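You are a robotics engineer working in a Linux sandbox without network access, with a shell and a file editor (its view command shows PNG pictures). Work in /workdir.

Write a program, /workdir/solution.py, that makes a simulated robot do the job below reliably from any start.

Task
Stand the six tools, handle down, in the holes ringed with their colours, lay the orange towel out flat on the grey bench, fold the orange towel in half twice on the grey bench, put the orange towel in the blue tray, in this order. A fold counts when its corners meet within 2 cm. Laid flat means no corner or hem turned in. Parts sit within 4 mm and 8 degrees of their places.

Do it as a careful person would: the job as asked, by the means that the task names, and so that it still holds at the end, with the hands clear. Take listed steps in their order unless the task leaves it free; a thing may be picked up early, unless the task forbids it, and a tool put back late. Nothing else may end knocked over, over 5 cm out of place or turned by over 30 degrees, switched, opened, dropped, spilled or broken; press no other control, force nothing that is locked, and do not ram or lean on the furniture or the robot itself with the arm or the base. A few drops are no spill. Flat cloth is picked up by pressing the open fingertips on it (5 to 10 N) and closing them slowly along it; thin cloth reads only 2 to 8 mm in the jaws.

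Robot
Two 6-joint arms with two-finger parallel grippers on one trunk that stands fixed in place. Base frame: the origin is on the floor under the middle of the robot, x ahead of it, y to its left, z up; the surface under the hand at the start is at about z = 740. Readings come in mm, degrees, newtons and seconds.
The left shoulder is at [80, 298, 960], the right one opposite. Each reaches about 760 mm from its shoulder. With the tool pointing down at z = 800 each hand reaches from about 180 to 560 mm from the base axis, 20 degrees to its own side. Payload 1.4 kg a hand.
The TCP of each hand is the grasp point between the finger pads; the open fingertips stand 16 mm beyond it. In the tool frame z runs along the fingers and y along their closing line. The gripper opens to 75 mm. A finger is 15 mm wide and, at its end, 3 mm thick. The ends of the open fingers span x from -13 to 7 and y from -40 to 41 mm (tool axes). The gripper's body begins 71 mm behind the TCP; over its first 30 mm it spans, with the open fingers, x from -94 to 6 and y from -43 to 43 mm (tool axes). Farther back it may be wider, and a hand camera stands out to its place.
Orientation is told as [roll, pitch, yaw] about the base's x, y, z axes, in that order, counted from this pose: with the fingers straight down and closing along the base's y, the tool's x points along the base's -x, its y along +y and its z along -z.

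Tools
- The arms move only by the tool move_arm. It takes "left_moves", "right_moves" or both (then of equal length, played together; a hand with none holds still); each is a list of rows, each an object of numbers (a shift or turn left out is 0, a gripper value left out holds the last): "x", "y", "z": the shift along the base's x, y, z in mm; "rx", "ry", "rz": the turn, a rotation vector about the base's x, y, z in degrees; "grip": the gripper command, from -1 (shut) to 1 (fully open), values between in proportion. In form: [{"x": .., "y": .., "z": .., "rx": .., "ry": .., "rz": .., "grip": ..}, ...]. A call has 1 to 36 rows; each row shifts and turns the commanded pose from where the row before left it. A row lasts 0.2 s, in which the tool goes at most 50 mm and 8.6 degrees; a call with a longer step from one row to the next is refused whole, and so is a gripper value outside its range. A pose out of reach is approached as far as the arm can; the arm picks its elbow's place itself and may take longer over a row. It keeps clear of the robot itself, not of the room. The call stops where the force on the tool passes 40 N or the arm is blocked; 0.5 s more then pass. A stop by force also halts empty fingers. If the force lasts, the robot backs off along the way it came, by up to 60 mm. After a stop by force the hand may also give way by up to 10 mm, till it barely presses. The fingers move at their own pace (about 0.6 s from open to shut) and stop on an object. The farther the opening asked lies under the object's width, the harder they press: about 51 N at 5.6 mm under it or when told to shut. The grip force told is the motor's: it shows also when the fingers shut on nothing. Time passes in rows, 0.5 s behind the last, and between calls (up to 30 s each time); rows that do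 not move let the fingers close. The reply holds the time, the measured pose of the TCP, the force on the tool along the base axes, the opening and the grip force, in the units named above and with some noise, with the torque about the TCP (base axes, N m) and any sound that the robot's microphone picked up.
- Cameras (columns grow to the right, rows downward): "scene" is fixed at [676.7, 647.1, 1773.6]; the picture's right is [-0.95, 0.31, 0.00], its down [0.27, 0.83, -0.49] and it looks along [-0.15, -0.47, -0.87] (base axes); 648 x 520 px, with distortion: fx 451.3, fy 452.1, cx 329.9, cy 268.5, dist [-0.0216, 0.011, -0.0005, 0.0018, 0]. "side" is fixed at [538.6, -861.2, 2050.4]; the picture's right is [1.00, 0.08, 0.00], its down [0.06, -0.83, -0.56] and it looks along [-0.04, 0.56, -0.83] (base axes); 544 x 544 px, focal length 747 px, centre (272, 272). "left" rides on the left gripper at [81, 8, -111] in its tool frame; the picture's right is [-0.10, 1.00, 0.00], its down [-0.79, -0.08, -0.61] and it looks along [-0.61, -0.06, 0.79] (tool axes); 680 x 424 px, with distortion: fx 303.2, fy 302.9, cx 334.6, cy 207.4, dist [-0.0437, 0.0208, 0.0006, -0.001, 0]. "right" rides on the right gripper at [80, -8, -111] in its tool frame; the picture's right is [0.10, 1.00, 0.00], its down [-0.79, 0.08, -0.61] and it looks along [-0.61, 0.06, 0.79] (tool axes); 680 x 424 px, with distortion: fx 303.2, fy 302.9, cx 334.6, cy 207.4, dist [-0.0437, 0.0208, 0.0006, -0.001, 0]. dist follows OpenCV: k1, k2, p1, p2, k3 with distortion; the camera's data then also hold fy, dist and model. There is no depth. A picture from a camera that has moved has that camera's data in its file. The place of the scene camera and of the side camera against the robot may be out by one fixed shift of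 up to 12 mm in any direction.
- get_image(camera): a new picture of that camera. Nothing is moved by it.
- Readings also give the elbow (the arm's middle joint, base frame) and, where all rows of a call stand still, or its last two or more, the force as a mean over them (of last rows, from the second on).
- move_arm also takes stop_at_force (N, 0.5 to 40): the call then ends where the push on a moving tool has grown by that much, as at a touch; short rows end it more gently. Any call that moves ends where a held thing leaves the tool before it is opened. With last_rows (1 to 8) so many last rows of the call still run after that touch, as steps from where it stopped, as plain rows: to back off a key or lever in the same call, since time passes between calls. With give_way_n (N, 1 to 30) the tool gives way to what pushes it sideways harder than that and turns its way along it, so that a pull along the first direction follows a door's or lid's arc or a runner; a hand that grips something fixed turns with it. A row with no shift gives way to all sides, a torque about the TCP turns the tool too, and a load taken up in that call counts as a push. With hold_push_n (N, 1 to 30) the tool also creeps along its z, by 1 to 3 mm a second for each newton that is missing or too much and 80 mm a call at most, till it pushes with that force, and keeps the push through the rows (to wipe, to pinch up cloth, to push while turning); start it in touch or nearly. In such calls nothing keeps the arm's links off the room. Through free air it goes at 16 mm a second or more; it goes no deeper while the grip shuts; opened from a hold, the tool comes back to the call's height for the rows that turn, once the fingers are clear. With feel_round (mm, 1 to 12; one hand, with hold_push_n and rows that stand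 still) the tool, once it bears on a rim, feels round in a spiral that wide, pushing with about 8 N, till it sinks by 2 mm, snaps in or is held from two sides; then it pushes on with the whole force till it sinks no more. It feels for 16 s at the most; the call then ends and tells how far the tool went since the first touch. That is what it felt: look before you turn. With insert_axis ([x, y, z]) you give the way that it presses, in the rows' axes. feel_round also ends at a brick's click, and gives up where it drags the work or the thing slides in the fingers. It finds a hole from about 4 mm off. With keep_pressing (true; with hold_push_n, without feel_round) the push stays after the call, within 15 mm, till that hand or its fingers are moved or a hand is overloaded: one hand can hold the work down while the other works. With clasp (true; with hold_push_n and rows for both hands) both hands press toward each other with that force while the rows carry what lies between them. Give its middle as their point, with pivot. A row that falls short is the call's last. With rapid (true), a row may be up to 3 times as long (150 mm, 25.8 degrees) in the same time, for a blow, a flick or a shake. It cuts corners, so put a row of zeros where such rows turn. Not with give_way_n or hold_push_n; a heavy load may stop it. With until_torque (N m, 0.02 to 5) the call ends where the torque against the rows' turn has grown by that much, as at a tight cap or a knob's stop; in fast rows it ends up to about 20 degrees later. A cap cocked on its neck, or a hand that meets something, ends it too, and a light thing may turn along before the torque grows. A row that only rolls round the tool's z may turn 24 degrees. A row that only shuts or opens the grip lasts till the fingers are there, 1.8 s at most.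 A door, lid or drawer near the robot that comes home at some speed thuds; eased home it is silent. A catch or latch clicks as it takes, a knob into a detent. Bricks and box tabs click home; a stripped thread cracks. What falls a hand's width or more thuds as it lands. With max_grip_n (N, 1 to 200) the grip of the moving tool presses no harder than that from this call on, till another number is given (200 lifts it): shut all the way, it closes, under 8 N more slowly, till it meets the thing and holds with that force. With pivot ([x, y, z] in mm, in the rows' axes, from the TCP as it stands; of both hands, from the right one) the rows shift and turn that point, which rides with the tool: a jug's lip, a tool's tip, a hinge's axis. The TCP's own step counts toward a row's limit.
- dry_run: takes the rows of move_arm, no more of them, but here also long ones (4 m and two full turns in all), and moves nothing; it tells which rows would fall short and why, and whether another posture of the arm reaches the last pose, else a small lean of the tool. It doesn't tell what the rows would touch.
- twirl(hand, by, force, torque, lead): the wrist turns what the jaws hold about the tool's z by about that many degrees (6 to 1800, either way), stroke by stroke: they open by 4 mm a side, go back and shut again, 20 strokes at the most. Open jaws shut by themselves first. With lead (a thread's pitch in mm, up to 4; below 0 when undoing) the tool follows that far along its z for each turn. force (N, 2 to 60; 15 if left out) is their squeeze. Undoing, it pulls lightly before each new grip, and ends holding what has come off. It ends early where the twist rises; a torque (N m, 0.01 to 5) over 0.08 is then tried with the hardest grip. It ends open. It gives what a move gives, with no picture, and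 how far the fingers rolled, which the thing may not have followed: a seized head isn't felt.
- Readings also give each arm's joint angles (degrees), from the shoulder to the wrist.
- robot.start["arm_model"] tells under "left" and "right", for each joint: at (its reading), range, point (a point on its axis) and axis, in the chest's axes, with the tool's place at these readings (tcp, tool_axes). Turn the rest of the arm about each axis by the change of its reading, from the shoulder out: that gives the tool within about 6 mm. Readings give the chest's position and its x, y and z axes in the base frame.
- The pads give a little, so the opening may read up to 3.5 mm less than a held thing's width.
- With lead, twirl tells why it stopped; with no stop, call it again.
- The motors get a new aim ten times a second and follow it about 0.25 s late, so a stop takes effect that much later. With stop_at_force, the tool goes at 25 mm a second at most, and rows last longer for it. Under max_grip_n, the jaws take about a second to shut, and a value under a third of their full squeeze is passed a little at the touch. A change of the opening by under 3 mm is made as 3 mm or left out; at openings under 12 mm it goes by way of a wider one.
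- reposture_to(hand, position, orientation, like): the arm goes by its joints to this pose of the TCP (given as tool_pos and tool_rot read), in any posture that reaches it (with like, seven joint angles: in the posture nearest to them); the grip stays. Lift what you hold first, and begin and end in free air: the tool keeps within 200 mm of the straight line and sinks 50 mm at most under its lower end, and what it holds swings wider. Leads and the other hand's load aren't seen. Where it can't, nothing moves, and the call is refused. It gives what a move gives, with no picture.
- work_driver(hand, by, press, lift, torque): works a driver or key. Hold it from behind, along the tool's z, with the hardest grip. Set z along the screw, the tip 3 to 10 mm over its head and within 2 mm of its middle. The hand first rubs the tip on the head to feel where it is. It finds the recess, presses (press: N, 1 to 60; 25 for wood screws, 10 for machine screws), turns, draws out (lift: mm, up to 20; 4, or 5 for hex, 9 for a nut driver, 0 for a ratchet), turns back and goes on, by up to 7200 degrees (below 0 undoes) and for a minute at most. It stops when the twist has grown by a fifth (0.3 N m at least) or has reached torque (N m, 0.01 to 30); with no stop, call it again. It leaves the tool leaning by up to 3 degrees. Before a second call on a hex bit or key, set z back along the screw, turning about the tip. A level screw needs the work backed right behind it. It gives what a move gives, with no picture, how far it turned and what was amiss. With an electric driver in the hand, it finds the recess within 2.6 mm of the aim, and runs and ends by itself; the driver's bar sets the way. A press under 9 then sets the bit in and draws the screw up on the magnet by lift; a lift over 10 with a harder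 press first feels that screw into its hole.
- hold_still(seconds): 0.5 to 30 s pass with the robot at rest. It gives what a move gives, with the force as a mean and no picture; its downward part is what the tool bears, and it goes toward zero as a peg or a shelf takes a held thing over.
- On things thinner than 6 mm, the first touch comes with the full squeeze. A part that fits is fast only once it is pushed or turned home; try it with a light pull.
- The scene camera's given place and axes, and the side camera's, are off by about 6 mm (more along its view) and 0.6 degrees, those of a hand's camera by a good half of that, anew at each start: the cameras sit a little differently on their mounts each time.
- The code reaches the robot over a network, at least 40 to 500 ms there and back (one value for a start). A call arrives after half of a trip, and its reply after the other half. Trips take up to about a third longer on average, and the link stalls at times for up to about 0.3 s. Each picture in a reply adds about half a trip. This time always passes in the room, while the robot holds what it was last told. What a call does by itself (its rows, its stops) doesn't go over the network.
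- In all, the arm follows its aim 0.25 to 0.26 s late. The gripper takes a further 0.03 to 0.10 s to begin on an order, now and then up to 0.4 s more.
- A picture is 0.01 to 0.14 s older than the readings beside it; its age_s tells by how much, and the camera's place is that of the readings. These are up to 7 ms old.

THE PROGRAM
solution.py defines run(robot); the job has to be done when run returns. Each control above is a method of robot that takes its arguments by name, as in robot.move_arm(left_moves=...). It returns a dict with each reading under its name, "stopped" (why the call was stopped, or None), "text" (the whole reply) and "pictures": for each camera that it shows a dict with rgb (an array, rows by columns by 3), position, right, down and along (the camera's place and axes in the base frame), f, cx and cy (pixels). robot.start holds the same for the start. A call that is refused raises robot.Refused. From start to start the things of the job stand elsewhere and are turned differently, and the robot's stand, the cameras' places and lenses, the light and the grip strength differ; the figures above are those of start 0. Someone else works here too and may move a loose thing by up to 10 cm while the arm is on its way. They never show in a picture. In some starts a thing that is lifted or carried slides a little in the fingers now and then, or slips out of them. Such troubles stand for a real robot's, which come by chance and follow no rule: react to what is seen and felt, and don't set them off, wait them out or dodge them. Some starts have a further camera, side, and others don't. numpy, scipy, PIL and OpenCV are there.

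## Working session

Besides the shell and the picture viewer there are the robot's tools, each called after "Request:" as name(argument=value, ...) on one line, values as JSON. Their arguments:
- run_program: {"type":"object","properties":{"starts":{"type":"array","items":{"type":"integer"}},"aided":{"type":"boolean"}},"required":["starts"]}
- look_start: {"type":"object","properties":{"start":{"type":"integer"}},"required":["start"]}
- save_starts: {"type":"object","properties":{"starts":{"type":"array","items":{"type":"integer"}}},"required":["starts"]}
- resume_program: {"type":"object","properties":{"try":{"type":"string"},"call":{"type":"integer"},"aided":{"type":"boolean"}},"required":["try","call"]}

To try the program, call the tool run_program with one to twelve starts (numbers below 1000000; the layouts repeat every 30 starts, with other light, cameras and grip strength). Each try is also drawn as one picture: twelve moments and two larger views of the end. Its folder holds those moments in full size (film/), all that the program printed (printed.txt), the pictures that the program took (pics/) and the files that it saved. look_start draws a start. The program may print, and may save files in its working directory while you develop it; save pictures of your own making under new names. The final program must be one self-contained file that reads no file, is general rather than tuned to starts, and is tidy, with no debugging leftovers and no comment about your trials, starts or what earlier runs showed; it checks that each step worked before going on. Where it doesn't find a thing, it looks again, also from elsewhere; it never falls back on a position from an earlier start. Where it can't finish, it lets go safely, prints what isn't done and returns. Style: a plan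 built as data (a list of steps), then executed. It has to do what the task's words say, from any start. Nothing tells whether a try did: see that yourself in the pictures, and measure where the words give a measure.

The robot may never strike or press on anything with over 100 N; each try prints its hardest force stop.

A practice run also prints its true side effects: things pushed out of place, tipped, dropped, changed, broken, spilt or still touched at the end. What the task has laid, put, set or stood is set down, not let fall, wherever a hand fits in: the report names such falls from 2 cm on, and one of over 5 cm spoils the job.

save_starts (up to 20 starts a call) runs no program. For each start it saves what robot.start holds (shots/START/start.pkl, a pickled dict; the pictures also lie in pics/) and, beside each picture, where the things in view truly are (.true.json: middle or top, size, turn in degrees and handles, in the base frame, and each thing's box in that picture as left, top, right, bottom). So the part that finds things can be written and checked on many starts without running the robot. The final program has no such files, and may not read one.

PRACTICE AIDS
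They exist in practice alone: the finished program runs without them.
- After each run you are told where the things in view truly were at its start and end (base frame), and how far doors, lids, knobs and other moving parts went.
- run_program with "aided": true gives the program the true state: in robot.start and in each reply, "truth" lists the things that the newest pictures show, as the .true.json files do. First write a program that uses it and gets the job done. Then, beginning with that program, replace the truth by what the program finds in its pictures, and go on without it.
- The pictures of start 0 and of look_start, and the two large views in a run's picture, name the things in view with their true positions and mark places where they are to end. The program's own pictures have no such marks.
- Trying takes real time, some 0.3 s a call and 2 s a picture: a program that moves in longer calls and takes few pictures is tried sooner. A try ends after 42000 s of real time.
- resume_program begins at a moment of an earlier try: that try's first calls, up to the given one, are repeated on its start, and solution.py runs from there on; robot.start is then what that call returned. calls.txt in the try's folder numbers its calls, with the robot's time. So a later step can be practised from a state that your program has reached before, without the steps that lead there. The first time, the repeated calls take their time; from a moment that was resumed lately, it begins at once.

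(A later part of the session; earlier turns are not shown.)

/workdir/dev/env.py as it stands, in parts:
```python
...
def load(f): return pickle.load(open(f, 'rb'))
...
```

```bash
cd /workdir; cat dev/src/50_survey.py; cat dev/h.py dev/devlib.py dev/t4.py
```

```text
# ---------------------------------------------------------------- what stands on the bench

PLATFORM = (0, 0, 828), (168, 435, 35)  # middle and half size of the slab that the arms stand on
TRAY_HALF, TRAY_WALL, TRAY_TOP, TRAY_FLOOR = np.array([150.0, 120.0]), 6.0, 30.0, 4.0


def box_gap(points, centre, half):
    outside = abs(points - centre) - half
    return length(np.maximum(outside, 0)) + np.minimum(outside.max(-1), 0)


def tool_gap(points, handle):
    end, axis = handle
    s = np.clip((points - end) @ axis, 0, TOOL_LENGTH)
    return length(points - end - np.outer(s, axis)) - np.where(s > HANDLE_LENGTH + 15, HEAD_RADIUS, HANDLE_RADIUS)


def level_pose(xy, yaw):
    return at_height(xy, BENCH), rz(yaw)


class Fixture:
    """A rigid thing with a frame of its own, which pictures of its edges keep up to date."""
    middle = np.zeros(3)

    def __init__(self, pose):
        self.pose = pose

    @property
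    def yaw(self):
        return heading(self.pose[1][:, 0])

    def to_base(self, points):
        return self.pose[0] + np.asarray(points, float) @ self.pose[1].T

    def to_local(self, points):
        return (np.asarray(points, float) - self.pose[0]) @ self.pose[1]

    def placed(self, pose):
        return chain(self.pose, pose)

    def anchor(self, view, guesses=()):
        """The thing's frame as the view shows it, or None; it is sought where it was and at the guessed frames."""
        trials = [(self.pose, 3.0, 0.5, (6, 4, 3, 2)), (self.pose, 4.0, 0.5, (16, 10, 6, 4, 3, 2))]
        trials += [(guess, 12.0, 1.5, (12, 8, 5, 3, 2)) for guess in guesses]
        best = (None, None, 0, 0.0)
        for frame, shift, twist, reaches in trials:
            fit = fit_camera(view, chain(undo(frame), view.pose), np.repeat([shift, twist], 3), self.edges, reaches)
            best = max(best, fit, key=lambda f: f[2])
            if best[3] > 0.85:
                break
        pose, _, agree, share = best
        frame = chain(view.pose, undo(pose)) if agree >= 22 and share > 0.5 else None
        LOG('   anchor', type(self).__name__, view.name, agree, share, frame and frame[0] + frame[1] @ self.middle - self.to_base(self.middle))
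        if frame and agree >= 50:
            R = rz(heading(frame[1][:, 0]))
            self.pose = frame[0] + (frame[1] - R) @ self.middle, R
        return frame


class Board(Fixture):
    """The board: which tool belongs in which notch, and where the tools lie that do not stand yet."""

    def __init__(self, pose, notches):
        super().__init__(pose)
        self.notches = notches
        self.lying = {colour: self.in_notch(colour) for colour in COLOURS}

    def in_notch(self, colour):
        return np.array([NOTCH_X[self.notches[colour]], HANDLE_END_Y, NOTCH_Z]), np.array([0.0, -1.0, 0.0])

    def edges(self, eye):
        return board_edges(eye, self.lying)

    def gap(self, points, but=None):
        points = self.to_local(points)
        return np.min([box_gap(points, (0, 0, 0), (*BOARD_HALF, BOARD_TOP))] + [box_gap(points, (-40, y, 0), (130, 4, RAIL_TOP)) for y in RAIL_Y]
                      + [tool_gap(points, handle) for colour, handle in self.lying.items() if colour != but], axis=0)


class Stand(Fixture):
    """The stand, in the frame that the board has while the stand is at its place on it."""
    middle = np.array([STAND_X, 0.0, STAND_TOP])

    def __init__(self, pose, rings):
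        super().__init__(pose)
        self.rings, self.filled = rings, set()

    def hole(self, colour):
        return hole_place(self.rings[colour])

    def in_hole(self, colour):
        return self.hole(colour) - HOLE_DEPTH * UP, UP

    def edges(self, eye):
        return stand_edges(eye, self.rings)

    def gap(self, points):
        points = self.to_local(points)
        return np.min([box_gap(points, (STAND_X, 0, 0), (*STAND_HALF, STAND_TOP))] + [tool_gap(points, self.in_hole(c)) for c in self.filled], axis=0)


class Tray(Fixture):
    """The tray, in a frame on the bench under its middle, x along its length."""

    def gap(self, points):
        points = self.to_local(points)
        wall = abs(box_gap(points[:, :2], 0, TRAY_HALF - TRAY_WALL / 2)) - TRAY_WALL / 2
        return np.maximum(wall, points[:, 2] - TRAY_TOP)


class Scene:
    """The robot and all that is known about the bench."""

    def __init__(self, robot):
        self.rig = Rig(robot)
        self.board = self.stand = self.tray = None

    def gap(self, points, but=None):
        """How far each point is from the rigid things on the bench."""
        return np.min([self.board.gap(points, but)] + [thing.gap(points) for thing in (self.stand, self.tray) if thing and thing is not but], axis=0)

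    def clearance(self, points, but=None):
        """The least distance of these points from the bench and the rigid things on it."""
        return min(points[:, 2].min() - BENCH, self.gap(points, but).min())

    def room(self, arm, pose, opening, other=None, but=None):
        """The least distance of an arm from the things, the robot and the other arm; the fingertips may touch the bench."""
        centres, radii = body_of(arm.side, pose, opening)
        gaps = np.minimum(self.gap(centres, but), box_gap(centres, *PLATFORM))
        behind_tips = (centres - pose[0]) @ pose[1][:, 2] < -20
        room = min((gaps - radii).min(), centres[behind_tips, 2].min() - BENCH)
        if other is not None:
            others, sizes = body_of(-arm.side, other, 45)
            room = min(room, (cdist(centres, others) - radii[:, None] - sizes).min() - 6)
        return room


# ---------------------------------------------------------------- finding the board and calibrating on it

def viewing_pose(arm, target, distance, yaw, roll=0.0):
    """A hand pose that shows the target in the free upper half of the picture, as nearly from above as the arm allows."""
    for lean in range(0, 70, 4):
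        R = hand_axes(yaw, lean, roll)
        pose = target - distance * R @ unit([-0.43, 0, 0.9]) - R @ arm.mount()[0], R
        if arm.slack(pose) > 6 and pose[0][0] > 200 and pose[0][2] > BENCH + 120:
            return pose
    return None


def sight_board(view, board, stand):
    """The camera's pose against the untouched board from this picture alone, with its information matrix, or None."""
    marks = {c: np.array([end + s * axis for s in np.linspace(8, HANDLE_LENGTH - 8, 8)] + [stand.hole(c) + 10 * along(a) for a in range(0, 360, 60)])
             for c, (end, axis) in board.lying.items() if c != 'black'}
    pose = align_colours(view, chain(undo(board.pose), view.pose), marks)
    for spread, reaches in (((10.0, 1.5), (8, 5, 3) if view.name in SIDES else (4, 3)), ((30.0, 4.0), (3, 2))):
        pose, information, agree, share = fit_camera(view, pose, np.repeat(spread, 3), lambda eye: np.hstack([board.edges(eye), stand.edges(eye)]), reaches)
    LOG('  sight', view.name, agree, share)
    return (pose, information) if agree > 70 and share > 0.7 else None


def calibrate(rig, place, sightings, fingertips):
    """Fits the board's place, the arms' errors and the fixed cameras to all sightings of the board at once."""
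    names = list(rig.arms) + list(rig.fixed)
    spreads = [ARM_ERROR_SPREAD if name in rig.arms else np.repeat([6.0, 0.5], 3) for name in names]
    cuts = np.cumsum([3] + [len(s) for s in spreads])[:-1]
    floor = np.diag(np.repeat([0.7, 0.15], 3) ** 2)
    weights = [np.linalg.cholesky(np.linalg.inv(3 * np.linalg.inv(information) + floor)).T for _, _, information in sightings]

    def misfit(x):
        place, *errors = np.split(x, cuts)
        errors, trial = dict(zip(names, errors)), undo(level_pose(place, place[2]))
        out = [x[3:] / np.concatenate(spreads)]
        for (view, seen, _), weight in zip(sightings, weights):
            e = errors[view.name]
            if view.name in rig.arms:
                arm = rig.arms[view.name]
                pose = chain(trial, arm.camera(forward(arm.side, arm.true_joints(*view.joints, e)), e))
            else:
                pose = chain(trial, nudged(view.pose, e))
            out.append(weight @ np.append(pose[0] - seen[0], turn_of(pose[1] @ seen[1].T)))
        for view, tips in fingertips:
            out.append((view.project(FINGERTIPS, rig.arms[view.name].mount(errors[view.name])) - tips).ravel() / 0.8)
        return np.concatenate(out)

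    solved = least_squares(misfit, np.append(place, np.zeros(sum(map(len, spreads)))), loss='soft_l1', f_scale=2.0, max_nfev=25)
    misses = length(solved.fun[len(solved.x) - 3:][:6 * len(sightings)].reshape(-1, 6))
    if misses.max() > 8 and len(sightings) > 6:
        return calibrate(rig, place, [s for s, miss in zip(sightings, misses) if miss < misses.max()], fingertips)
    place, *errors = np.split(solved.x, cuts)
    return level_pose(place, place[2]), dict(zip(names, errors)), solved.fun


def rest_pose(arm):
    """Raised at its own side, out of the cameras' and the other arm's way."""
    return np.array([260.0, 400.0 * arm.side, 1020.0]), hand_axes(25 * arm.side, 20)


def look_at(rig, arm, target, distance, swerve=0.0):
    """A picture of the target from above by this hand, or None if it is out of the arm's range."""
    pose = viewing_pose(arm, target, distance, heading(target - arm_base(arm.side)) + swerve)
    if pose is None:
        return None
    rig.move({arm: [raised(arm.pose, max(pose[0][2] - arm.pose[0][2], 0)), (at_height(pose[0], max(pose[0][2], BENCH + 215)), pose[1])]}, straight=False, rest=4)
    return rig.look(arm.name)


def withdraw(rig):
    """Raises both hands and takes them to their rest."""
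    rig.move({arm: [raised(arm.pose, max(BENCH + 215 - arm.pose[0][2], 0))] for arm in rig.arms.values()}, rest=0)
    rig.move({arm: [rest_pose(arm)] for arm in rig.arms.values()}, straight=False, rest=3)


# Looks at the board by each hand: the place along it, the distance, the hand's heading and its roll.
SURVEY_SHOTS = {'left': ((-20, 330, 0, 0), (20, 260, -45, 10), (60, 250, 30, -12), (-60, 260, 85, 0), (10, 250, 70, -25), (0, 280, 110, 15)),
                'right': ((-20, 430, 55, 0), (30, 380, 25, 20), (0, 380, 95, -10), (-30, 420, 75, 15), (0, 400, 45, -15), (20, 330, 65, 5))}


def locate_board(rig):
    """The rough frame of the board, from the fixed cameras and, if need be, from several places of the left hand."""
    views = [rig.look(name) for name in list(rig.fixed) + ['left']]
    for xy in ((430, 280), (430, 80), (560, 400), None):
        place, yaw, score = max((search_board(view) for view in views), key=lambda found: found[2])
        if score > 0.45 or xy is None and score > 0.3:
            return level_pose(place, yaw), views
        views += [view for view in [xy and look_at(rig, rig.left, at_height(xy, BENCH), 400)] if view]
    raise Failure('the tool board is not in view')


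def survey(scene):
    """Finds the board, reads its colours, looks at it from several sides with each hand, and calibrates."""
    rig = scene.rig
    rig.move({arm: [rest_pose(arm)] for arm in rig.arms.values()}, straight=False, openings=dict.fromkeys(rig.arms.values(), FULL_OPENING), rest=3)
    for attempt in range(3):
        frame, views = locate_board(rig)
        for arm in (rig.right, rig.left):
            for x, distance, yaw, roll in SURVEY_SHOTS[arm.name]:
                pose = viewing_pose(arm, frame[0] + frame[1] @ [x, 0, NOTCH_Z], distance - 25 * attempt, yaw + 7 * attempt, roll)
                if pose is not None:
                    rig.move({arm: [pose]}, straight=False, rest=4)
                    views.append(rig.look(arm.name))
            if arm is rig.right:
                rig.move({arm: [rest_pose(arm)]}, straight=False)
        if learn_from(scene, views) or attempt == 2 and scene.board:
            return
        withdraw(rig)
    raise Failure('the tool board cannot be made out')


def learn_from(scene, views):
    """Reads the colours' order and calibrates; tells whether each hand saw the board often enough."""
    rig = scene.rig
    found = [(view, *search_board(view)) for view in views if view.name == 'left']
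    place = np.median([(*xy, yaw) for _, xy, yaw, _ in found], axis=0)
    amounts = sum(score * (length(xy - place[:2]) < 25) * read_colours(view, xy, yaw) for view, xy, yaw, score in found)
    board, stand = Board(level_pose(place, place[2]), assign_colours(amounts[:, :6])), Stand(None, assign_colours(amounts[:, 6:]))
    sightings = [(view, *seen) for view in views for seen in [sight_board(view, board, stand)] if seen]
    counts = [sum(view.name == name for view, _, _ in sightings) for name in SIDES]
    if counts[0] < 2:
        return False
    fingertips = []
    for arm in rig.arms.values():
        own = [view for view in views if view.name == arm.name]
        tips = find_fingertips(own) if len(own) > 3 else None
        if tips is not None and length(tips - own[0].project(FINGERTIPS, arm.given_mount)).max() < 30:
            fingertips.append((own[0], tips))
    board.pose, errors, fun = calibrate(rig, place, sightings, fingertips)
    stand.pose, scene.board, scene.stand = board.pose, board, stand
    for name, error in errors.items():
        if name in rig.arms:
            rig.arms[name].errors = error
        else:
            rig.fixed[name] = nudged(rig.fixed[name], error)
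    LOG('survey', len(views), ''.join(v.name[0] for v, _, _ in sightings), len(fingertips), board.pose[0], board.yaw, 'cost', (fun ** 2).sum(), len(fun), errors)
    return min(counts) >= 3

def off(scene, arms, opening=35, by=(0, 0, 70)):
    scene.rig.grip(arms, [opening], rest=1)
    carry(scene, {a: [(tips_of(a.pose) + by, a.pose[1])] for a in arms}, rest=2)
def ridge(scene, gap, way, axes, **k):
    "way: (x, y, z, heading from the right hand to the left, tilt); axes at heading 0"
    return carry(scene, {a: [(P(x, y, z) + a.side * gap / 2 * along(h), rz(h) @ rx(-t) @ axes[a]) for x, y, z, h, t in way] for a in axes}, **k)
def drag(spine, h, profile, tilt=0):
    return [(*(spine + s * along(h - 90))[:2], BENCH + z, h, tilt) for s, z in profile]
def SPREAD():
    c = TOWEL()[:, :2]; return cdist(c, c).max()
def REACH(u, ref):
    c = TOWEL(); v = np.cross(UP, u)
    return 'u', (c - ref) @ u, 'v', (c - c.mean(0)) @ v, 'z', c[:, 2], 'pairs', np.array([length(c[i] - c[j]) for i, j in ((0, 3), (1, 2), (0, 1), (3, 2), (0, 2), (1, 3))])
def fold2(scene, offset, opening, force, way, tilt, lean=8, inset=12, spine=None, gap=160):
    global PINCH_FORCE
    rig = scene.rig; L, R = rig.left, rig.right
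    rig.look('scene'); c = TOWEL()
    PINCH_FORCE = force
    u = unit((c[1] + c[2] - c[0] - c[3]) * [1, 1, 0]); y = heading(u) + 90
    mid = at_height((c[0] + c[1]) / 2, BENCH)
    m = mid - (inset + gap / 2) * along(y) + offset * u
    axes = {L: hand_axes(180, lean), R: hand_axes(0, 22)}
    grips = {k: (tips_at(m + k.side * gap / 2 * along(y), rz(y) @ axes[k]), np.zeros(3)) for k in axes}
    LOG(*REACH(u, mid))
    travel(scene, {a: raised(p, 50) for a, (p, _) in grips.items()}, openings={L: opening, R: opening})
    pinch(rig, grips, opening)
    SNAP(rig, 'shut', ['left'])
    LOG(*REACH(u, mid), [((tips_of(a.pose) - mid) @ u, a.width) for a in axes])
    gap = length(tips_of(L.pose) - tips_of(R.pose)) + 3
    ridge(scene, gap, [(m[0], m[1], 910, y, 0)], axes, speed=130, rest=3)
    SNAP(rig, 'hang', ['left'])
    CHECKPOINT('hang', scene)
    spine = m + (60 if way > 0 else -40) * u
    prof = lambda p: drag(spine, y, [(-way * s, z) for s, z in p], -way * tilt)
    ridge(scene, gap, prof([(200, 165)]), axes, speed=150, rest=2)
    ridge(scene, gap, prof([(125, 105), (65, 72), (22, 32), (0, 14)]), axes, speed=130, rest=2)
    SNAP(rig, 'down', ['left'])
    rig.grip([L, R], [20, 35, 45], rest=2)
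    carry(scene, {a: [(tips_of(a.pose) + [0, 0, 60], a.pose[1])] for a in axes}, rest=3)
    SNAP(rig, 'off', ['left'])
    LOG(*REACH(-way * u, spine))
    CHECKPOINT('off', scene)
def slant(scene, gap, spine, h, way, profile, axes, tilt, share=0.6, **k):
    "profile: (s, height of the right hand, height of the left hand, lag of the left hand)"
    out = {a: [] for a in axes}
    for s, zr, zl, lag in profile:
        w = np.sqrt(gap ** 2 - (zl - zr) ** 2 - lag ** 2)
        b = np.degrees(np.arctan2(zl - zr, w)); q = -way * np.degrees(np.arctan2(lag, w))
        for a in axes:
            p = at_height(spine, BENCH + (zl if a.side > 0 else zr)) - way * (s + (lag if a.side > 0 else 0)) * along(h - 90) + (w if a.side > 0 else 0) * along(h) - gap / 2 * along(h)
            out[a].append((p, rz(h - q) @ ry(-b * share) @ rx(way * tilt) @ axes[a]))
    return carry(scene, out, **k)
def press(rig, arm, pose, force):
    rig.move({arm: [pose]}, speed=50, rest=0)
    rig.move({arm: [pose]}, speed=50, rest=2, push=-force * UP)


# ======== development helpers (not part of the final program)
import copy, os, pickle, time, traceback
np.set_printoptions(precision=1, suppress=True, linewidth=220)
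_STATE = dict(t=0.0, calls=0, truth={}, n=0)
def LOG(*a):
    with open('log.txt', 'a') as f:
        print('%6.1f #%d' % (_STATE['t'], _STATE['calls']), *[round(float(x), 2) if isinstance(x, (float, np.floating)) else x for x in a], file=f)
def SAVE(name, image):
    _STATE['n'] += 1
    cv2.imwrite('d%03d_%s.png' % (_STATE['n'], name), np.ascontiguousarray(image[..., ::-1]) if image.ndim == 3 else image)
def DUMP(name, thing):
    _STATE['n'] += 1
    pickle.dump(thing, open('d%03d_%s.pkl' % (_STATE['n'], name), 'wb'))
def TRUTH(name):
    return _STATE['truth'].get(name)
def ALIAS():
    import sys, types
    m = types.ModuleType('<run_path>'); m.__dict__.update(globals()); sys.modules['<run_path>'] = m
def _slim(self):
    d = dict(self.__dict__); d.pop('lab', None); d['free'] = d['free'].astype(np.uint8); return d
def _fat(self, d):
    self.__dict__.update(d); self.free = self.free.astype(np.float32); self.lab = cv2.cvtColor(self.rgb.astype(np.float32) / 255, cv2.COLOR_RGB2Lab)
View.__getstate__, View.__setstate__ = _slim, _fat
class Spy:
    def __init__(self, robot):
        ALIAS()
        self._r = robot; self.start = robot.start; self.Refused = robot.Refused
        self._see(robot.start)
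    def _see(self, r):
        _STATE['t'] = r.get('t', _STATE['t'])
        for o in r.get('truth', []):
            if 'top' in o: _STATE.setdefault('places', {})[o['name']] = o
            if 'centre' in o: _STATE['truth'][o['name']] = o
        odd = {k: v for k, v in r.items() if not any(s in k for s in ('tool_', 'ft_force', 'torque', 'gripper_', 'joint angles', 'elbow', 'chest', 'truth', 'pictures', 'text', 'arm_model', 'joints allow', 'mean force', 'taken', 'stops so far', 'stopped in')) and k != 't' and v}
        if odd: LOG('  REPLY', odd)
    def __getattr__(self, name):
        def call(**k):
            r = getattr(self._r, name)(**k)
            _STATE['calls'] += 1
            self._see(r)
            return r
        return call
def CHECKPOINT(tag, scene, *things):
    robot, scene.rig.robot = scene.rig.robot, None
    pickle.dump((scene, things), open('cp_%d.pkl' % _STATE['calls'], 'wb'))
    scene.rig.robot = robot
    LOG('checkpoint', tag)
def RESTORE(robot, path):
    scene, things = pickle.load(open(path, 'rb'))
    scene.rig.robot = robot
    if getattr(scene, 'tray', None) is None:
        scene.tray = None
    _STATE['calls'] = int(path.split('_')[-1][:-4])
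    return (scene, *things)
def TOWEL():
    o = TRUTH('orange towel')
    return np.array(o['own_corners'])
def SNAP(rig, tag, names=None):
    views = [rig.look(n) for n in (names or rig.fixed)]
    DUMP(tag, views)
    o = TRUTH('orange towel') or {}
    LOG('SNAP', _STATE['n'], tag, np.array(o.get('own_corners', [])).astype(int).tolist(), o.get('lies_open'), o.get('top_z'), {k: v for k, v in o.items() if k not in ('name', 'centre', 'corners', 'own_corners', 'lies_open', 'top_z', 'box')})
    return views
def TRUE_TRAY(scene):
    o = TRUTH('blue tray') or _STATE['places']['blue tray']
    scene.tray = Tray(level_pose(o.get('centre', o.get('top')), wrap(o['yaw'] + 90, 180)))
def P(*a): return np.array(a, float)
def two(rig, a, b, Ra, Rb):
    return {rig.left: (np.array(a, float), Ra), rig.right: (np.array(b, float), Rb)}
def go(rig, *steps, **k):
    LOG('   slack', [[round(a.slack(p)) for a, p in poses.items()] for poses in steps])
    rig.move({a: [poses[a] for poses in steps] for a in steps[0]}, **k)
def run(robot):
    robot = Spy(robot)
    scene, = RESTORE(robot, '/workdir/runs/039_start6/cp_130.pkl'); rig = scene.rig; L, R = rig.left, rig.right
    y = heading(tips_of(L.pose) - tips_of(R.pose)); u = along(y - 90); v = along(y)
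    rig.look('scene'); c = TOWEL(); ref = at_height(c[2], BENCH)
    def note(tag, names=()):
        if names: SNAP(rig, tag, names)
        else: rig.look('scene')
        LOG(tag, *REACH(-u, ref), [(tips_of(a.pose) - ref) @ np.array([-u, -v, UP]).T for a in (L, R)])
    RL, RR = hand_axes(y - 180, 15), hand_axes(y, 25)
    pin = tips_at(ref + 100 * u - 35 * v + 17 * UP, RR)
    start = tips_at(ref - 62 * u - 18 * v + 2 * UP, RL)
    LOG(scene.room(L, tips_at(ref - 18 * v, RL), 0, pin), L.slack(start), R.slack(pin))
    travel(scene, {L: raised(start, 40), R: raised(pin, 40)}, openings={L: 0, R: 0})
    rig.settle({L: raised(start, 40), R: raised(pin, 40)}, 2)
    press(rig, R, pin, 5)
    rig.move({L: [start]}, speed=50, rest=2)
    note('start', ['left'])
    for s in (25, 0):
        rig.move({L: [tips_at(ref - (s + 3) * u - 18 * v + 1 * UP, RL)]}, speed=35, rest=2)
        note('push', ['left'])
    rig.move({L: [tips_at(ref - 30 * u - 18 * v + 3 * UP, RL), raised(start, 50)]}, speed=50, rest=2)
    note('back', ['left'])
    rig.move({R: [raised(pin, 50)]}, speed=80, rest=4)
    note('off', ['left', 'right'])
    CHECKPOINT('jogged', scene)
```

```bash
cd /workdir; cat dev/src/60_tools.py; cat dev/t2.py; cat dev/env.py dev/last.sh dev/z.py dev/c3.py dev/build.sh
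```

```text
# ---------------------------------------------------------------- standing the tools
# A handle is given as (end, axis): the middle of its free end, and the direction from there to the head.

GRASP_LEAN, GRASP_OPENING, LET_GO_OPENING = 22.0, 34.0, 26.0
# A handle that meets the near rim slides in as the wrist yields, one on the far rim jams: so aim a little short.
HOLE_AIM = np.array([-0.6, 0.0, 0.0])


def handle_in(frame, handle):
    return frame[0] + frame[1] @ handle[0], frame[1] @ handle[1]


def handle_scores(views, colour, ends, axes, first=2.0):
    """For each of many handles, how well the views show its colour on it, from first on, and none around it: 1 at best."""
    s = np.arange(first, HANDLE_LENGTH - 1, 3.0)
    total = count = 0
    for view in views:
        mask = cv2.GaussianBlur(colour_mask(view, colour).astype(np.float32), (0, 0), 0.8)
        side = unit(np.cross(axes, ends - view.pose[0]))[:, None]

        def amount(image, stations, offsets):
            return sum(sample(image, view.project(ends[:, None] + stations[:, None] * axes[:, None] + o * side)).sum(1) for o in offsets) / len(offsets)

        shown = amount(view.free, s, (-3.5, 0, 3.5))
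        beyond = np.array([-3.0, -6, -9, HANDLE_LENGTH + 4, HANDLE_LENGTH + 8])[0 if first < 5 else 3:]
        total = total + 1.5 * amount(mask, s, (-3.5, 0, 3.5)) - 0.5 * shown - amount(mask, s, (-10, 10)) - amount(mask, beyond, (0,))
        count = count + shown
    return total / max(count.max(), 8)


def fit_handle(views, colour, handle, frame, spread, with_end=True):
    """Fits a handle to the edges in the views; spread tells its freedom in the frame's axes. Also tells the share of edges that agree."""
    middle = handle[0] + HANDLE_LENGTH / 2 * handle[1]

    def trial(x):
        axis = turn(frame @ x[3:]) @ handle[1]
        return middle + frame @ x[:3] - HANDLE_LENGTH / 2 * axis, axis

    def edges_in(view, x):
        outline = Outline()
        outline.handle(*trial(x), view.pose[0], colour, 20, with_end)
        return outline.arrays()

    x = np.zeros(6)
    for reach in (7, 4, 3, 2):
        matches = [match_edges(view, view.pose, edges_in(view, x), reach, reach > 2) for view in views]

        def misfit(y):
            across = np.concatenate([((view.project(edges_in(view, y)[0][found]) - uv) * normal).sum(1)
                                     for view, (uv, normal, found) in zip(views, matches)]) / max(reach / 5, 0.5)
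            return np.concatenate([np.sign(across) * np.sqrt(np.log1p(across ** 2)), y / spread])

        solved = least_squares(misfit, x, method='lm', max_nfev=60)
        x = solved.x
    in_view = sum(view.sees(edges_in(view, x)[0]).sum() for view in views)
    return trial(x), (abs(solved.fun[:-6]) < 1.3).sum() / max(in_view, 20)


def lying_handle(views, colour, middle, yaw):
    """The handle that lies near this middle and heading, from two views or more, with its score."""
    rng = np.random.default_rng(0)
    mean, spread = np.array([*middle, yaw, 0.0]), np.array([9, 9, 12, 6, 7.0])
    for _ in range(6):
        x = mean + spread * rng.standard_normal((1200, 5))
        axes = np.column_stack([np.cos(np.radians(x[:, 3])), np.sin(np.radians(x[:, 3])), np.tan(np.radians(x[:, 4]))])
        axes = unit(axes)
        scores = handle_scores(views, colour, x[:, :3] - HANDLE_LENGTH / 2 * axes, axes)
        elite = x[np.argsort(scores)[-40:]]
        mean, spread = elite.mean(0), 1.3 * elite.std(0) + 0.2
    k = scores.argmax()
    middle, axis = x[k, :3], axes[k]

    def head_shows(way):
        line = middle + np.outer(np.arange(4.0, 32, 2) + HANDLE_LENGTH / 2, way)
        side = 17 * unit(np.cross(way, UP))
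        shown = [sample(v.lab, v.project(np.array([line - side / 6, line, line + side / 6, line - side, line + side]))) for v in views]
        return np.mean([length(s[:3, None] - s[None, 3:]).min(1).mean() for s in shown])

    axis = max((axis, -axis), key=head_shows)
    return fit_handle(views, colour, (middle - HANDLE_LENGTH / 2 * axis, axis), np.eye(3), np.full(6, 3.0))[0], scores[k]


def find_fixtures(scene):
    """Looks for the stand and the board anew; returns the views."""
    rig, board, stand = scene.rig, scene.board, scene.stand
    withdraw(rig)
    views = [rig.look(name) for name in rig.fixed]
    found = set()
    for fixture, shift, swerve in ((stand, 0, 20), (board, 0, -20), (stand, -90, 40), (stand, 90, -30)):
        if fixture not in found:
            view = look_at(rig, rig.left, fixture.to_base(fixture.middle + [0, shift, 0]), 360, swerve)
            if view:
                views.append(view)
                if stand.anchor(view, [level_pose(*search_stand(view, stand.rings))]):
                    found.add(stand)
                if board.anchor(view, [stand.pose, level_pose(*search_board(view)[:2])]):
                    found.add(board)
    if stand not in found:
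        raise Failure('the stand is not in view')
    return views


def find_tool(scene, colour, views):
    """Finds a tool that is not where it was, first roughly by the given views and then from close by."""
    rig, board = scene.rig, scene.board
    board.lying.pop(colour, None)
    plan = Plan((120, -200), (860, 560), 4.0)
    for further in ((), ((350, 50), (600, 50), (350, 430), (600, 430))):
        views = views + [view for xy in further for view in [look_at(rig, rig.left, at_height(xy, BENCH), 400)] if view]
        marks = [[(s, 0, 0) for s in np.linspace(-48, 48, 13)]]
        layers = {z: standing_out(plan, views, [colour], z, 1.0) for z in (7, 19, 31, 43)}
        for _ in range(3):
            (score, xy, yaw), z = max(((best_match(plan, [layer], marks, range(0, 180, 8)), z) for z, layer in layers.items()), key=lambda b: b[0][0])
            middle = at_height(xy, BENCH + z)
            close = [view for swerve in (-40, 40) for view in [look_at(rig, rig.left, middle, 270, swerve)] if view]
            if len(close) == 2:
                handle, score = lying_handle(close, colour, middle, yaw)
                LOG('  candidate', middle, yaw, score, handle[0], handle[1] * 57.3)
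                if score > 0.5:
                    board.lying[colour] = handle_in(undo(board.pose), handle)
                    return
            for layer in layers.values():
                layer[length(plan.xy - xy) < 40] = 0
    raise Failure('it is nowhere to be seen')


def plan_grasp(scene, colour, handle, stations):
    """The hand's pose that takes this handle with most room and reach, with the camera toward the handle's end; or None."""
    end, axis = handle
    level = along(heading(axis))
    points = np.vstack([gripper_points(GRASP_OPENING), gripper_points(2 * HANDLE_RADIUS)])
    best = (-4.0, None)
    for roll in (0, -8, 8, -16, 16, -24, 24, -34, 34):
        tilt = swing_onto(level, axis) @ turn(roll * level)
        R = tilt @ hand_axes(heading(axis), -GRASP_LEAN)
        for station in stations:
            for height in (4, 7, 10, 12):
                pose = end + station * axis + height * tilt @ UP, R
                reach = min(scene.rig.left.slack(raised(pose, up)) for up in (0, 60))
                if reach > 2:
                    room = scene.clearance(pose[0] + points @ R.T, but=colour)
                    merit = min(room, 3.5) + 0.2 * min(reach, 10) - 0.03 * abs(roll) - 0.3 * height + 0.06 * (station - stations[0])
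                    best = max(best, (merit, pose, room, reach, roll, station, height), key=lambda b: b[0])
    LOG('  grasp', best[0], *best[2:])
    return best[1]


def holds_tool(arm):
    return 7 < arm.width < 16


def take_tool(scene, colour):
    """Picks up a lying tool; returns its handle in the hand's frame."""
    rig, board, arm = scene.rig, scene.board, scene.rig.left
    end, axis = handle = handle_in(board.pose, board.lying[colour])
    grasp = (plan_grasp(scene, colour, handle, (50, 56, 62, 68))
             or plan_grasp(scene, colour, (end + HANDLE_LENGTH * axis, -axis), (48, 54, 60)))
    if grasp is None:
        raise Failure('the hand cannot get at it')
    held = handle_in(undo(grasp), handle)
    hover = raised(grasp, 55)
    above = at_height(hover[0], max(hover[0][2] + 40, min(arm.pose[0][2], BENCH + 170))), hover[1]
    rig.move({arm: [above], rig.right: [rest_pose(rig.right)]}, straight=False, openings={arm: GRASP_OPENING}, rest=0)
    rig.move({arm: [hover]}, rest=3)
    view = rig.look('left')
    if abs(board.lying[colour][0] - board.in_notch(colour)[0]).max() < 8:
        handle = handle_in(board.anchor(view) or board.pose, board.lying[colour])
    seen, share = fit_handle([view], colour, handle, rz(heading(axis)), np.array([8, 3, 0.5, 0.3, 0.3, 2.0]))
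    score = handle_scores([view], colour, seen[0][None], seen[1][None])[0]
    LOG('  lying', seen[0] - handle[0], seen[1] * 57.3, share, score)
    if share < 0.6 or score < 0.35:
        raise Failure('it has moved')
    R = swing_onto(axis, seen[1]) @ grasp[1]
    grasp = seen[0] - R @ held[0], R
    rig.move({arm: [raised(grasp, 25)]}, speed=90, rest=2)
    rig.settle({arm: raised(grasp, 25)}, 2.0, weights=(1, 1, 0.4))
    rig.move({arm: [grasp]}, speed=50, rest=2)
    LOG('  settled', rig.settle({arm: grasp}, 1.3), arm.pose[0] - grasp[0])
    rig.grip([arm], [24, 16, 0], rest=2)
    end, axis = handle_in(undo(arm.pose), seen)
    del board.lying[colour]
    rig.move({arm: [raised(grasp, 25)]}, speed=60, rest=0)
    if not holds_tool(arm):
        raise Failure('it is not in the fingers')
    return end * [1, 0, 1], unit(axis * [1, 0, 1])


def lay_tool_back(scene, colour, held):
    """Lays the held tool into its notch and lets go."""
    rig, board, arm = scene.rig, scene.board, scene.rig.left
    end, axis = handle_in(board.pose, board.in_notch(colour))
    R = hand_axes(heading(axis) + (180 if held[1][0] > 0 else 0), -GRASP_LEAN)
    R = swing_onto(R @ held[1], axis) @ R
    R = max((turn(roll * axis) @ R for roll in (0, -12, 12, -24, 24)), key=lambda R: min(arm.slack((end - R @ held[0], R)), 8))
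    goal = end + 2 * UP - R @ held[0], R
    rig.move({arm: [raised(arm.pose, max(BENCH + 150 - arm.pose[0][2], 0)), raised(goal, 110)]}, straight=False, rest=0)
    for height in (25, 0):
        rig.move({arm: [raised(goal, height)]}, speed=70, rest=2)
        rig.settle({arm: raised(goal, height)}, 2.0, tries=2)
    rig.grip([arm], [18, GRASP_OPENING], rest=2)
    rig.move({arm: [raised(goal, 70)]})
    board.lying[colour] = board.in_notch(colour)


def watching_pose(scene, colour):
    """Where the right hand sees a hole from the side, past the tools that stand."""
    stand, arm = scene.stand, scene.rig.right
    target, R = stand.to_base(stand.hole(colour) + 20 * UP), hand_axes(stand.yaw + 58, 50)
    poses = [(target - distance * R @ unit([-0.43, 0, 0.9]) - R @ arm.mount()[0], R) for distance in range(300, 520, 20)]
    return next((pose for pose in poses if arm.slack(pose) > 5), rest_pose(arm))


def upright_pose(held, end):
    """The hand's pose, in the stand's frame, that holds the tool upright with its handle's end at this place."""
    R = hand_axes(0, 90 - GRASP_LEAN)
    R = swing_onto(R @ held[1], UP) @ R
    return end - R @ held[0], R


def measure_held(scene, colour, held):
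    """Looks at the held tool with both hands; returns its handle in the hand's frame, and the stand's frame if the left hand saw it."""
    rig, stand, arm = scene.rig, scene.stand, scene.rig.left
    views = [rig.look('right'), rig.look('left')]
    if not holds_tool(arm):
        raise Failure('it has slipped out of the fingers')
    DUMP('held', ([copy.deepcopy(v) for v in views], stand, held, colour, arm))
    aside = stand.anchor(views[0])
    if aside is None:
        raise Failure('the stand has moved')
    frame = stand.anchor(views[1])
    views[0].pose = chain(frame or aside, chain(undo(aside), views[0].pose))
    parts = [arm.pose[0] + part @ arm.pose[1].T for part in gripper_parts(arm.width + 2)]
    ring = stand.to_base([stand.hole(colour) + (RING_RADIUS + 1) * along(a) for a in range(0, 360, 30)])
    views[0].hide(parts + [ring])
    views[1].hide([np.vstack(parts[3:6] + parts[8:11]), ring])
    slips = np.array([(angle, slide) for angle in range(-30, 31, 2) for slide in range(-30, 31, 2)])
    ends, axes = np.array([handle_in((arm.pose[0], arm.pose[1] @ ry(a)), (held[0] + s * held[1], held[1])) for a, s in slips]).transpose(1, 0, 2)
    scores = handle_scores(views, colour, ends, axes) - 0.002 * abs(slips).sum(1)
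    k = scores.argmax()
    seen, share = fit_handle(views, colour, (ends[k], axes[k]), arm.pose[1], np.array([3, 1.5, 3, 1.5, 4, 1.5]))
    found = handle_in(undo(arm.pose), seen)
    over = handle_in(undo(frame or aside), seen)
    LOG('  measured', scores[k], share, found[0], found[1] * 57.3, 'over hole', over[0] - stand.hole(colour), over[1] * 57.3, frame is None)
    if scores[k] < 0.25:
        raise Failure('it does not sit in the fingers as it should')
    return found, frame


def aim_at_hole(scene, colour, held):
    """Looks and corrects until the handle's end is just over its hole."""
    rig, stand, arm = scene.rig, scene.stand, scene.rig.left
    aim = stand.hole(colour) + HOLE_AIM
    for attempt in range(7):
        held, seen = measure_held(scene, colour, held)
        frame = seen or stand.pose
        end, axis = handle_in(undo(frame), handle_in(arm.pose, held))
        miss = end - aim
        near = length(axis[:2]) < 0.04 and miss[2] < 12
        if seen and near and abs(miss[0]) < 1.8 + 0.1 * attempt and abs(miss[1]) < 1.0 + 0.1 * attempt:
            break
        goal = chain(frame, upright_pose(held, aim + 6 * UP))
        fine = near and length(miss[:2]) < 5
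        if not fine:
            rig.move({arm: [raised(goal, max(miss[2] - 14, 0)), goal]}, speed=50, rest=2)
        rig.settle({arm: goal}, 0.7 if fine else 1.0, held[0], (1, 1, 0.4), swing=not fine)
    return held, frame


def lower_into_hole(scene, colour, held, frame):
    """Lowers the handle to the bottom of the hole, as far as the hand has room; tells whether it went in."""
    rig, arm = scene.rig, scene.rig.left
    aim, above = scene.stand.hole(colour) + HOLE_AIM, arm.pose

    def miss():
        return handle_in(undo(frame), handle_in(arm.pose, held))[0] - aim

    def pose_at(ahead, depth):
        return above[0] + frame[1] @ [ahead - first[0], 0, -depth - first[2]], above[1]

    first = miss()
    for ahead, depth in ((0, 8), (-3, 9), (0, 13)):
        rig.move({arm: [pose_at(ahead, depth)]}, speed=25, rest=2)
        LOG('  down', depth, miss(), arm.force)
        if miss()[2] < -5.5:
            break
    else:
        rig.move({arm: [raised(above, 3)]}, speed=40, rest=2)
        return False
    points = gripper_points(LET_GO_OPENING) @ above[1].T
    deepest = next((d for d in np.arange(HOLE_DEPTH - 1, 18, -1) if scene.clearance(pose_at(0, d)[0] + points) > 2.5), 18)
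    for depth in (17, deepest):
        rig.move({arm: [pose_at(0.4, depth)]}, speed=25, rest=2)
    LOG('  down', depth, miss(), arm.force)
    return miss()[2] < -12


def put_in_hole(scene, colour, held):
    """Turns the held tool upright, sets it down in its hole, and backs away."""
    rig, stand, arm = scene.rig, scene.stand, scene.rig.left
    hole, watch = stand.hole(colour), watching_pose(scene, colour)
    rig.move({arm: [raised(arm.pose, max(BENCH + 115 - arm.pose[0][2], 0))] + [stand.placed(upright_pose(held, hole + way)) for way in ([-65, 0, 50], 25 * UP)],
              rig.right: [rig.right.pose, pose_between(rig.right.pose, watch, 0.6), watch]}, speed=120, rest=3)
    for _ in range(4):
        held, frame = aim_at_hole(scene, colour, held)
        if lower_into_hole(scene, colour, held, frame):
            break
    else:
        raise Failure('it does not go into its hole')
    rig.grip([arm], [17, LET_GO_OPENING], rest=2)
    (p, R), back = arm.pose, -along(stand.yaw)
    rig.move({arm: [(p + 35 * back + 16 * UP, R), (p + 70 * back + 70 * UP, R)]}, speed=70, rest=1)


def stands_in_hole(scene, colour, view):
    frame = scene.stand.anchor(view)
    if frame is None:
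        return False
    end, axis = handle_in(frame, scene.stand.in_hole(colour))
    axes = unit(axis + [(x, y, 0) for x in (-0.03, 0, 0.03) for y in (-0.03, 0, 0.03)])
    score = handle_scores([view], colour, np.tile(end, (len(axes), 1)), axes, HOLE_DEPTH + 4).max()
    LOG('  STANDS', colour, score, [(o['tilt'], o['foot_top_z'][0]) for n, o in _STATE['truth'].items() if n.startswith(colour + ' ') and 'tray' not in n])
    return score > 0.5


def stand_tool(scene, colour):
    """Stands one tool in its hole, looking for things anew whenever they are not as expected."""
    rig, arm = scene.rig, scene.rig.left
    held = trouble = None
    for attempt in range(6):
        try:
            if trouble:
                views = find_fixtures(scene)
                if held and not holds_tool(arm):
                    held = None
                if held and attempt >= 3:
                    held = lay_tool_back(scene, colour, held)
                if not held:
                    rig.move({arm: [rest_pose(arm)], rig.right: [watching_pose(scene, colour)]}, straight=False, openings={arm: FULL_OPENING}, rest=3)
                    if stands_in_hole(scene, colour, rig.look('right')):
                        break
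                    rig.move({rig.right: [rest_pose(rig.right)]}, straight=False)
                    find_tool(scene, colour, views)
            held = held or take_tool(scene, colour)
            if held[1][0] > 0:
                held = lay_tool_back(scene, colour, held)
                held = take_tool(scene, colour)
            put_in_hole(scene, colour, held)
            held = None
            if stands_in_hole(scene, colour, rig.look('right')):
                break
            raise Failure('it does not stand in its hole')
        except Failure as failure:
            trouble = failure
            LOG('TROUBLE', colour, failure)
    else:
        if held and holds_tool(arm):
            lay_tool_back(scene, colour, held)
        raise trouble
    scene.stand.filled.add(colour)

def run(robot):
    robot = Spy(robot)
    scene = Scene(robot); rig = scene.rig
    survey(scene)
    CHECKPOINT('surveyed', scene)
    for colour in ('green', 'purple', 'yellow', 'black', 'blue', 'red'):
        LOG(colour)
        try:
            stand_tool(scene, colour)
        except Failure as e:
            LOG('FAILED', colour, e)
            CHECKPOINT('failed', scene)
            return
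    withdraw(rig)
    rig.grip([rig.left], [75], rest=3)
    CHECKPOINT('tools', scene)
    DUMP('top', [rig.look(n) for n in rig.fixed])
import glob, sys
sys.path.insert(0, '/workdir/dev')
for _f in sorted(glob.glob('/workdir/dev/src/[0-8]*.py')) + ['/workdir/dev/devlib.py']:
    exec(compile(open(_f).read(), _f, 'exec'))
ALIAS()
from mont import mont
def LOG(*a): print(*[round(float(x), 2) if isinstance(x, (float, np.floating)) else x for x in a])
def SAVE(name, image): pass
def DUMP(name, thing): pass
def load(f): return pickle.load(open(f, 'rb'))
import json
def picture_of(f):
    p = json.load(open(f[:-4] + '.json')); p['rgb'] = cv2.imread(f)[..., ::-1].copy(); return p
class Replay:
    "gives the pictures of a run in their order"
    def __init__(self, run):
        self.start = load('/workdir/shots/%s/start.pkl' % run.split('start')[1])
        self.files = [f for f in sorted(glob.glob('/workdir/runs/%s/pics/*.png' % run)) if not os.path.basename(f).startswith('000')]
    def get_image(self, camera):
        f = self.files.pop(0); assert camera in os.path.basename(f), (f, camera)
        return {'pictures': {camera: picture_of(f)}}
def survey_views(run, n=14):
    r = Replay(run); rig = Rig(r); views = []
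    while len(views) < n:
        name = os.path.basename(r.files[0])[:-4].split('_')[-1]
        if name == 'right' and len(views) > 4 and views[-1].name == 'left': break
        views.append(rig.look(name))
    return rig, views
class Fake:
    "a robot that goes exactly where it is told"
    Refused = Exception
    def __init__(self, scene): self.scene = scene
def fake(scene):
    rig = scene.rig
    def play(aims, grips=None, rest=0, **k):
        for a in aims:
            a.aim = aims[a][-1]; a.q = a.aim.copy()
            if grips and a in grips: a.width = max(grips[a][-1], 4)
        return True
    rig.play = play
    for a in rig.arms.values(): a.aims = lambda track: track
#!/bin/bash
cd /workdir; r=$(ls -d runs/* | tail -1); date; echo $r; grep -v "carry\|travel" $r/log.txt | cut -c1-${3:-300}; python3 dev/show.py ${1:-2} ${2:-1} $r/d*.pkl
exec(open('/workdir/dev/env.py').read())
# z.py out-scale file:index:x0:y0:x1:y1 ...
ims=[]
for a in sys.argv[3:]:
    f,i,*b=a.split(':'); v=load(glob.glob(f)[0])[int(i)]; im=v.rgb[...,::-1].copy()
    if v.name in SIDES: im=cv2.rotate(im,cv2.ROTATE_180)
    x0,y0,x1,y1=map(int,b); im=im[y0:y1,x0:x1]
    im=np.clip(im.astype(np.float32)*1.5,0,255).astype(np.uint8)
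    ims.append(cv2.resize(im,None,fx=float(sys.argv[2]),fy=float(sys.argv[2]),interpolation=cv2.INTER_CUBIC))
mont(ims,'/workdir/dev/m.png',int(sys.argv[1]),1)
exec(open('/workdir/dev/env.py').read())
import re
src=open('/workdir/dev/'+sys.argv[1]).read()
path=re.search(r"RESTORE\(robot, '(.*?)'",src).group(1)
def RESTORE(robot,path):
    scene,things=load(path); fake(scene); scene.rig.look=lambda n:None; return (scene,*things)
Spy=lambda r:r
SNAP=CHECKPOINT=lambda *a:None
seq=[np.array(x,float) for x in eval(sys.argv[2])]
TOWEL=lambda:seq.pop(0) if len(seq)>1 else seq[0]
exec(open('/workdir/dev/h.py').read()); exec(src); t=time.time(); run(None); print(time.time()-t)
#!/bin/bash
# usage: build.sh main.py
cd /workdir; cat dev/src/[0-8]*.py dev/devlib.py dev/h.py "$1" > solution.py && python3 -c "
import ast;ast.parse(open('/workdir/solution.py').read())" && date
```

```bash
cd /workdir; ls runs; python3 -c "
import json
d=json.load(open('shots/6/pics/000_scene.true.json'))
for t in d['things']:
    if 'towel' in t['name'] or 'tray' in t['name'] or 'bench' in t['name']: print(t)
print([k for k in d])
"; ls runs/039_start6; tail -30 runs/039_start6/log.txt
```

```text
002_start0
003_start0
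004_start0
004_start2
004_start7
005_start1
006_start1
007_start1
008_start0
008_start1
008_start2
008_start3
008_start4
008_start9
009_start5
009_start6
009_start7
009_start9
010_start8
010_start9
011_start6
012_start6
013_start6
014_start6
015_start6
016_start6
017_start6
018_start6
019_start6
020_start6
021_start6
022_start6
023_start6
024_start6
025_start6
026_start6
027_start6
028_start6
029_start6
030_start6
031_start6
032_start6
033_start6
034_start6
035_start6
036_start6
037_start6
038_start6
039_start6
040_start6
041_start6
042_start6
{'name': 'orange towel', 'centre': [459.0, 23.0, 762.0], 'corners': [[465.0, 159.0, 758.0], [365.0, 32.0, 758.0], [422.0, -79.0, 755.0], [578.0, -75.0, 747.0]], 'top_z': 806.0, 'own_corners': [[385.0, 69.0, 743.0], [453.0, -39.0, 745.0], [578.0, -75.0, 747.0], [444.0, 84.0, 764.0]], 'lies_open': 0.3, 'box': [315, 232, 419, 340]}
{'name': 'grey bench', 'top': [480.0, 15.0, 740.0], 'size': [970.0, 650.0], 'yaw': -90.0}
{'name': 'blue tray', 'top': [511.0, -317.0, 744.0], 'size': [228.0, 288.0], 'yaw': -91.0}
['time_s', 'things']
calls.txt
cp_124.pkl
cp_130.pkl
d001_shut.pkl
d002_hang.pkl
d003_down.pkl
d004_off.pkl
film
film.png
log.txt
pics
printed.txt
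solution.py
 205.5 #116 u [-148.5  148.5  150.9 -144. ] v [-2.3 -2.7  2.7  2.3] z [743. 743. 748. 751.] pairs [ 10.2   7.7 297.  294.9 299.4 292.6]
 205.5 #116    travel 70 50 0.0 -0.4
 218.4 #121   shut [ 0.7 -1.6  3.2] [-0.9  0.7 16.2] 10.9 [2.5 0.  0.3] [-2.3 -0.2 13.2] 8.0
 218.4 #122 SNAP 1 shut [[271, 74, 743], [516, 52, 743], [519, 56, 748], [283, 77, 752]] 0.43 776.0 {}
 218.4 #122 u [-124.7  121.2  123.7 -113.2] v [-5.1  0.8  5.1 -0.8] z [743. 743. 748. 752.] pairs [ 15.3   7.1 246.  237.  248.7 234.5] [(np.float64(-4.345072409971355), 10.9), (np.float64(-3.52199228446333), 8.0)]
 218.4 #122    carry {'l': '-97/14/47/14 -96/13/30/16', 'r': '83/21/53/14 83/22/34/16'}
 221.7 #124 SNAP 2 hang [[385, 54, 774], [401, 48, 775], [417, 54, 784], [367, 60, 798]] 0.1 944.0 {}
 221.7 #124 checkpoint hang
 221.7 #124    carry {'l': '-96/14/32/17 -97/19/34/24', 'r': '82/23/32/17 80/26/31/24'}
 224.1 #125    carry {'l': '-96/15/31/13 -96/14/29/15 -95/16/10/9 -96/14/25/15', 'r': '80/26/38/13 80/26/37/15 80/26/37/10 80/26/36/15'}
 228.7 #127 SNAP 3 down [[309, 63, 749], [321, 68, 748], [353, 74, 743], [329, 69, 764]] 0.25 789.0 {}
 235.3 #128    carry {'l': '-96/13/15/10', 'r': '81/26/26/10'}
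 237.2 #130 SNAP 4 off [[297, 58, 749], [309, 64, 748], [339, 72, 743], [317, 65, 764]] 0.28 774.0 {}
 237.2 #130 u [151.1 139.9 111.  132. ] v [ 8.8  1.5 -9.9 -0.4] z [749. 748. 743. 764.] pairs [26.  31.4 13.5 31.2 44.7 17.9]
 237.2 #130 checkpoint off
```

```bash
cd /workdir; python3 dev/show.py 2 1 runs/039_start6/d*.pkl; cat dev/show.py; cat runs/042_start6/log.txt | cut -c1-400
```

```text
exec(open('/workdir/dev/env.py').read())
# usage: show.py cols scale pkl...   shows the views inside the dumps, hand views turned upright
def views_in(o):
    if isinstance(o, View) or type(o).__name__=='View': return [o]
    if isinstance(o,(list,tuple)): return [v for x in o for v in views_in(x)]
    return []
ims=[]
for f in sys.argv[3:]:
    for v in views_in(load(f)):
        im=v.rgb[...,::-1].copy()
        ims.append(cv2.rotate(im,cv2.ROTATE_180) if v.name in SIDES else im)
mont(ims,'/workdir/dev/m.png',int(sys.argv[1]),float(sys.argv[2]))
 237.3 #131 -42.51 44.76 56.34
 237.3 #131    travel 130 60 2.42 20.42
 249.7 #138 SNAP 1 start [[297, 58, 749], [309, 64, 748], [340, 72, 743], [317, 66, 763]] 0.28 774.0 {}
 249.7 #138 start u [40.3 29.  -1.  21.3] v [ 8.9  1.7 -9.5 -1.1] z [749. 748. 743. 763.] pairs [25.7 32.4 13.5 31.1 45.6 17.1] [array([63.5, 17.4,  0.1]), array([-97.2,  39.1,   7.9])]
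 251.9 #140 SNAP 2 push [[297, 58, 749], [309, 64, 748], [340, 72, 743], [317, 66, 763]] 0.28 774.0 {}
 251.9 #140 push u [40.3 29.  -1.  21.3] v [ 8.9  1.7 -9.5 -1.1] z [749. 748. 743. 763.] pairs [25.7 32.4 13.5 31.1 45.6 17.1] [array([58.4, 17.1,  0.2]), array([-97.3,  39.3,   7.9])]
 252.9 #141   REPLY {'left hand out of reach, approached as far as the arm can': 'row 2 (row 2: the arm would meet the other arm; short by 4.0 mm and 0.0 degrees)'}
 252.9 #142 SNAP 3 push [[297, 58, 749], [309, 64, 748], [340, 72, 743], [317, 66, 763]] 0.28 774.0 {}
 252.9 #142 push u [40.3 29.  -1.  21.3] v [ 8.9  1.7 -9.5 -1.1] z [749. 748. 743. 763.] pairs [25.7 32.4 13.5 31.1 45.6 17.1] [array([58.5, 17. ,  0.3]), array([-97.3,  39.3,   7.9])]
 255.8 #144 SNAP 4 back [[297, 58, 749], [309, 64, 748], [340, 72, 743], [318, 66, 763]] 0.28 774.0 {}
 255.8 #144 back u [40.3 29.  -1.  20.3] v [ 8.9  1.7 -9.4 -1.2] z [749. 748. 743. 763.] pairs [26.5 32.4 13.5 30.3 45.6 17.6] [array([110.8,  17.7,  48.8]), array([-97.3,  39.3,   7.8])]
 258.2 #147 SNAP 5 off [[297, 58, 749], [308, 64, 748], [339, 72, 743], [317, 66, 764]] 0.28 774.0 {}
 258.2 #147 off u [40.3 30.   0.  21.3] v [ 8.8  1.7 -9.4 -1.2] z [749. 748. 743. 764.] pairs [26.2 32.4 12.6 31.  44.7 18.5] [array([111. ,  17.4,  48.7]), array([-100.3,   33.9,   65.8])]
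 258.2 #147 checkpoint jogged
```

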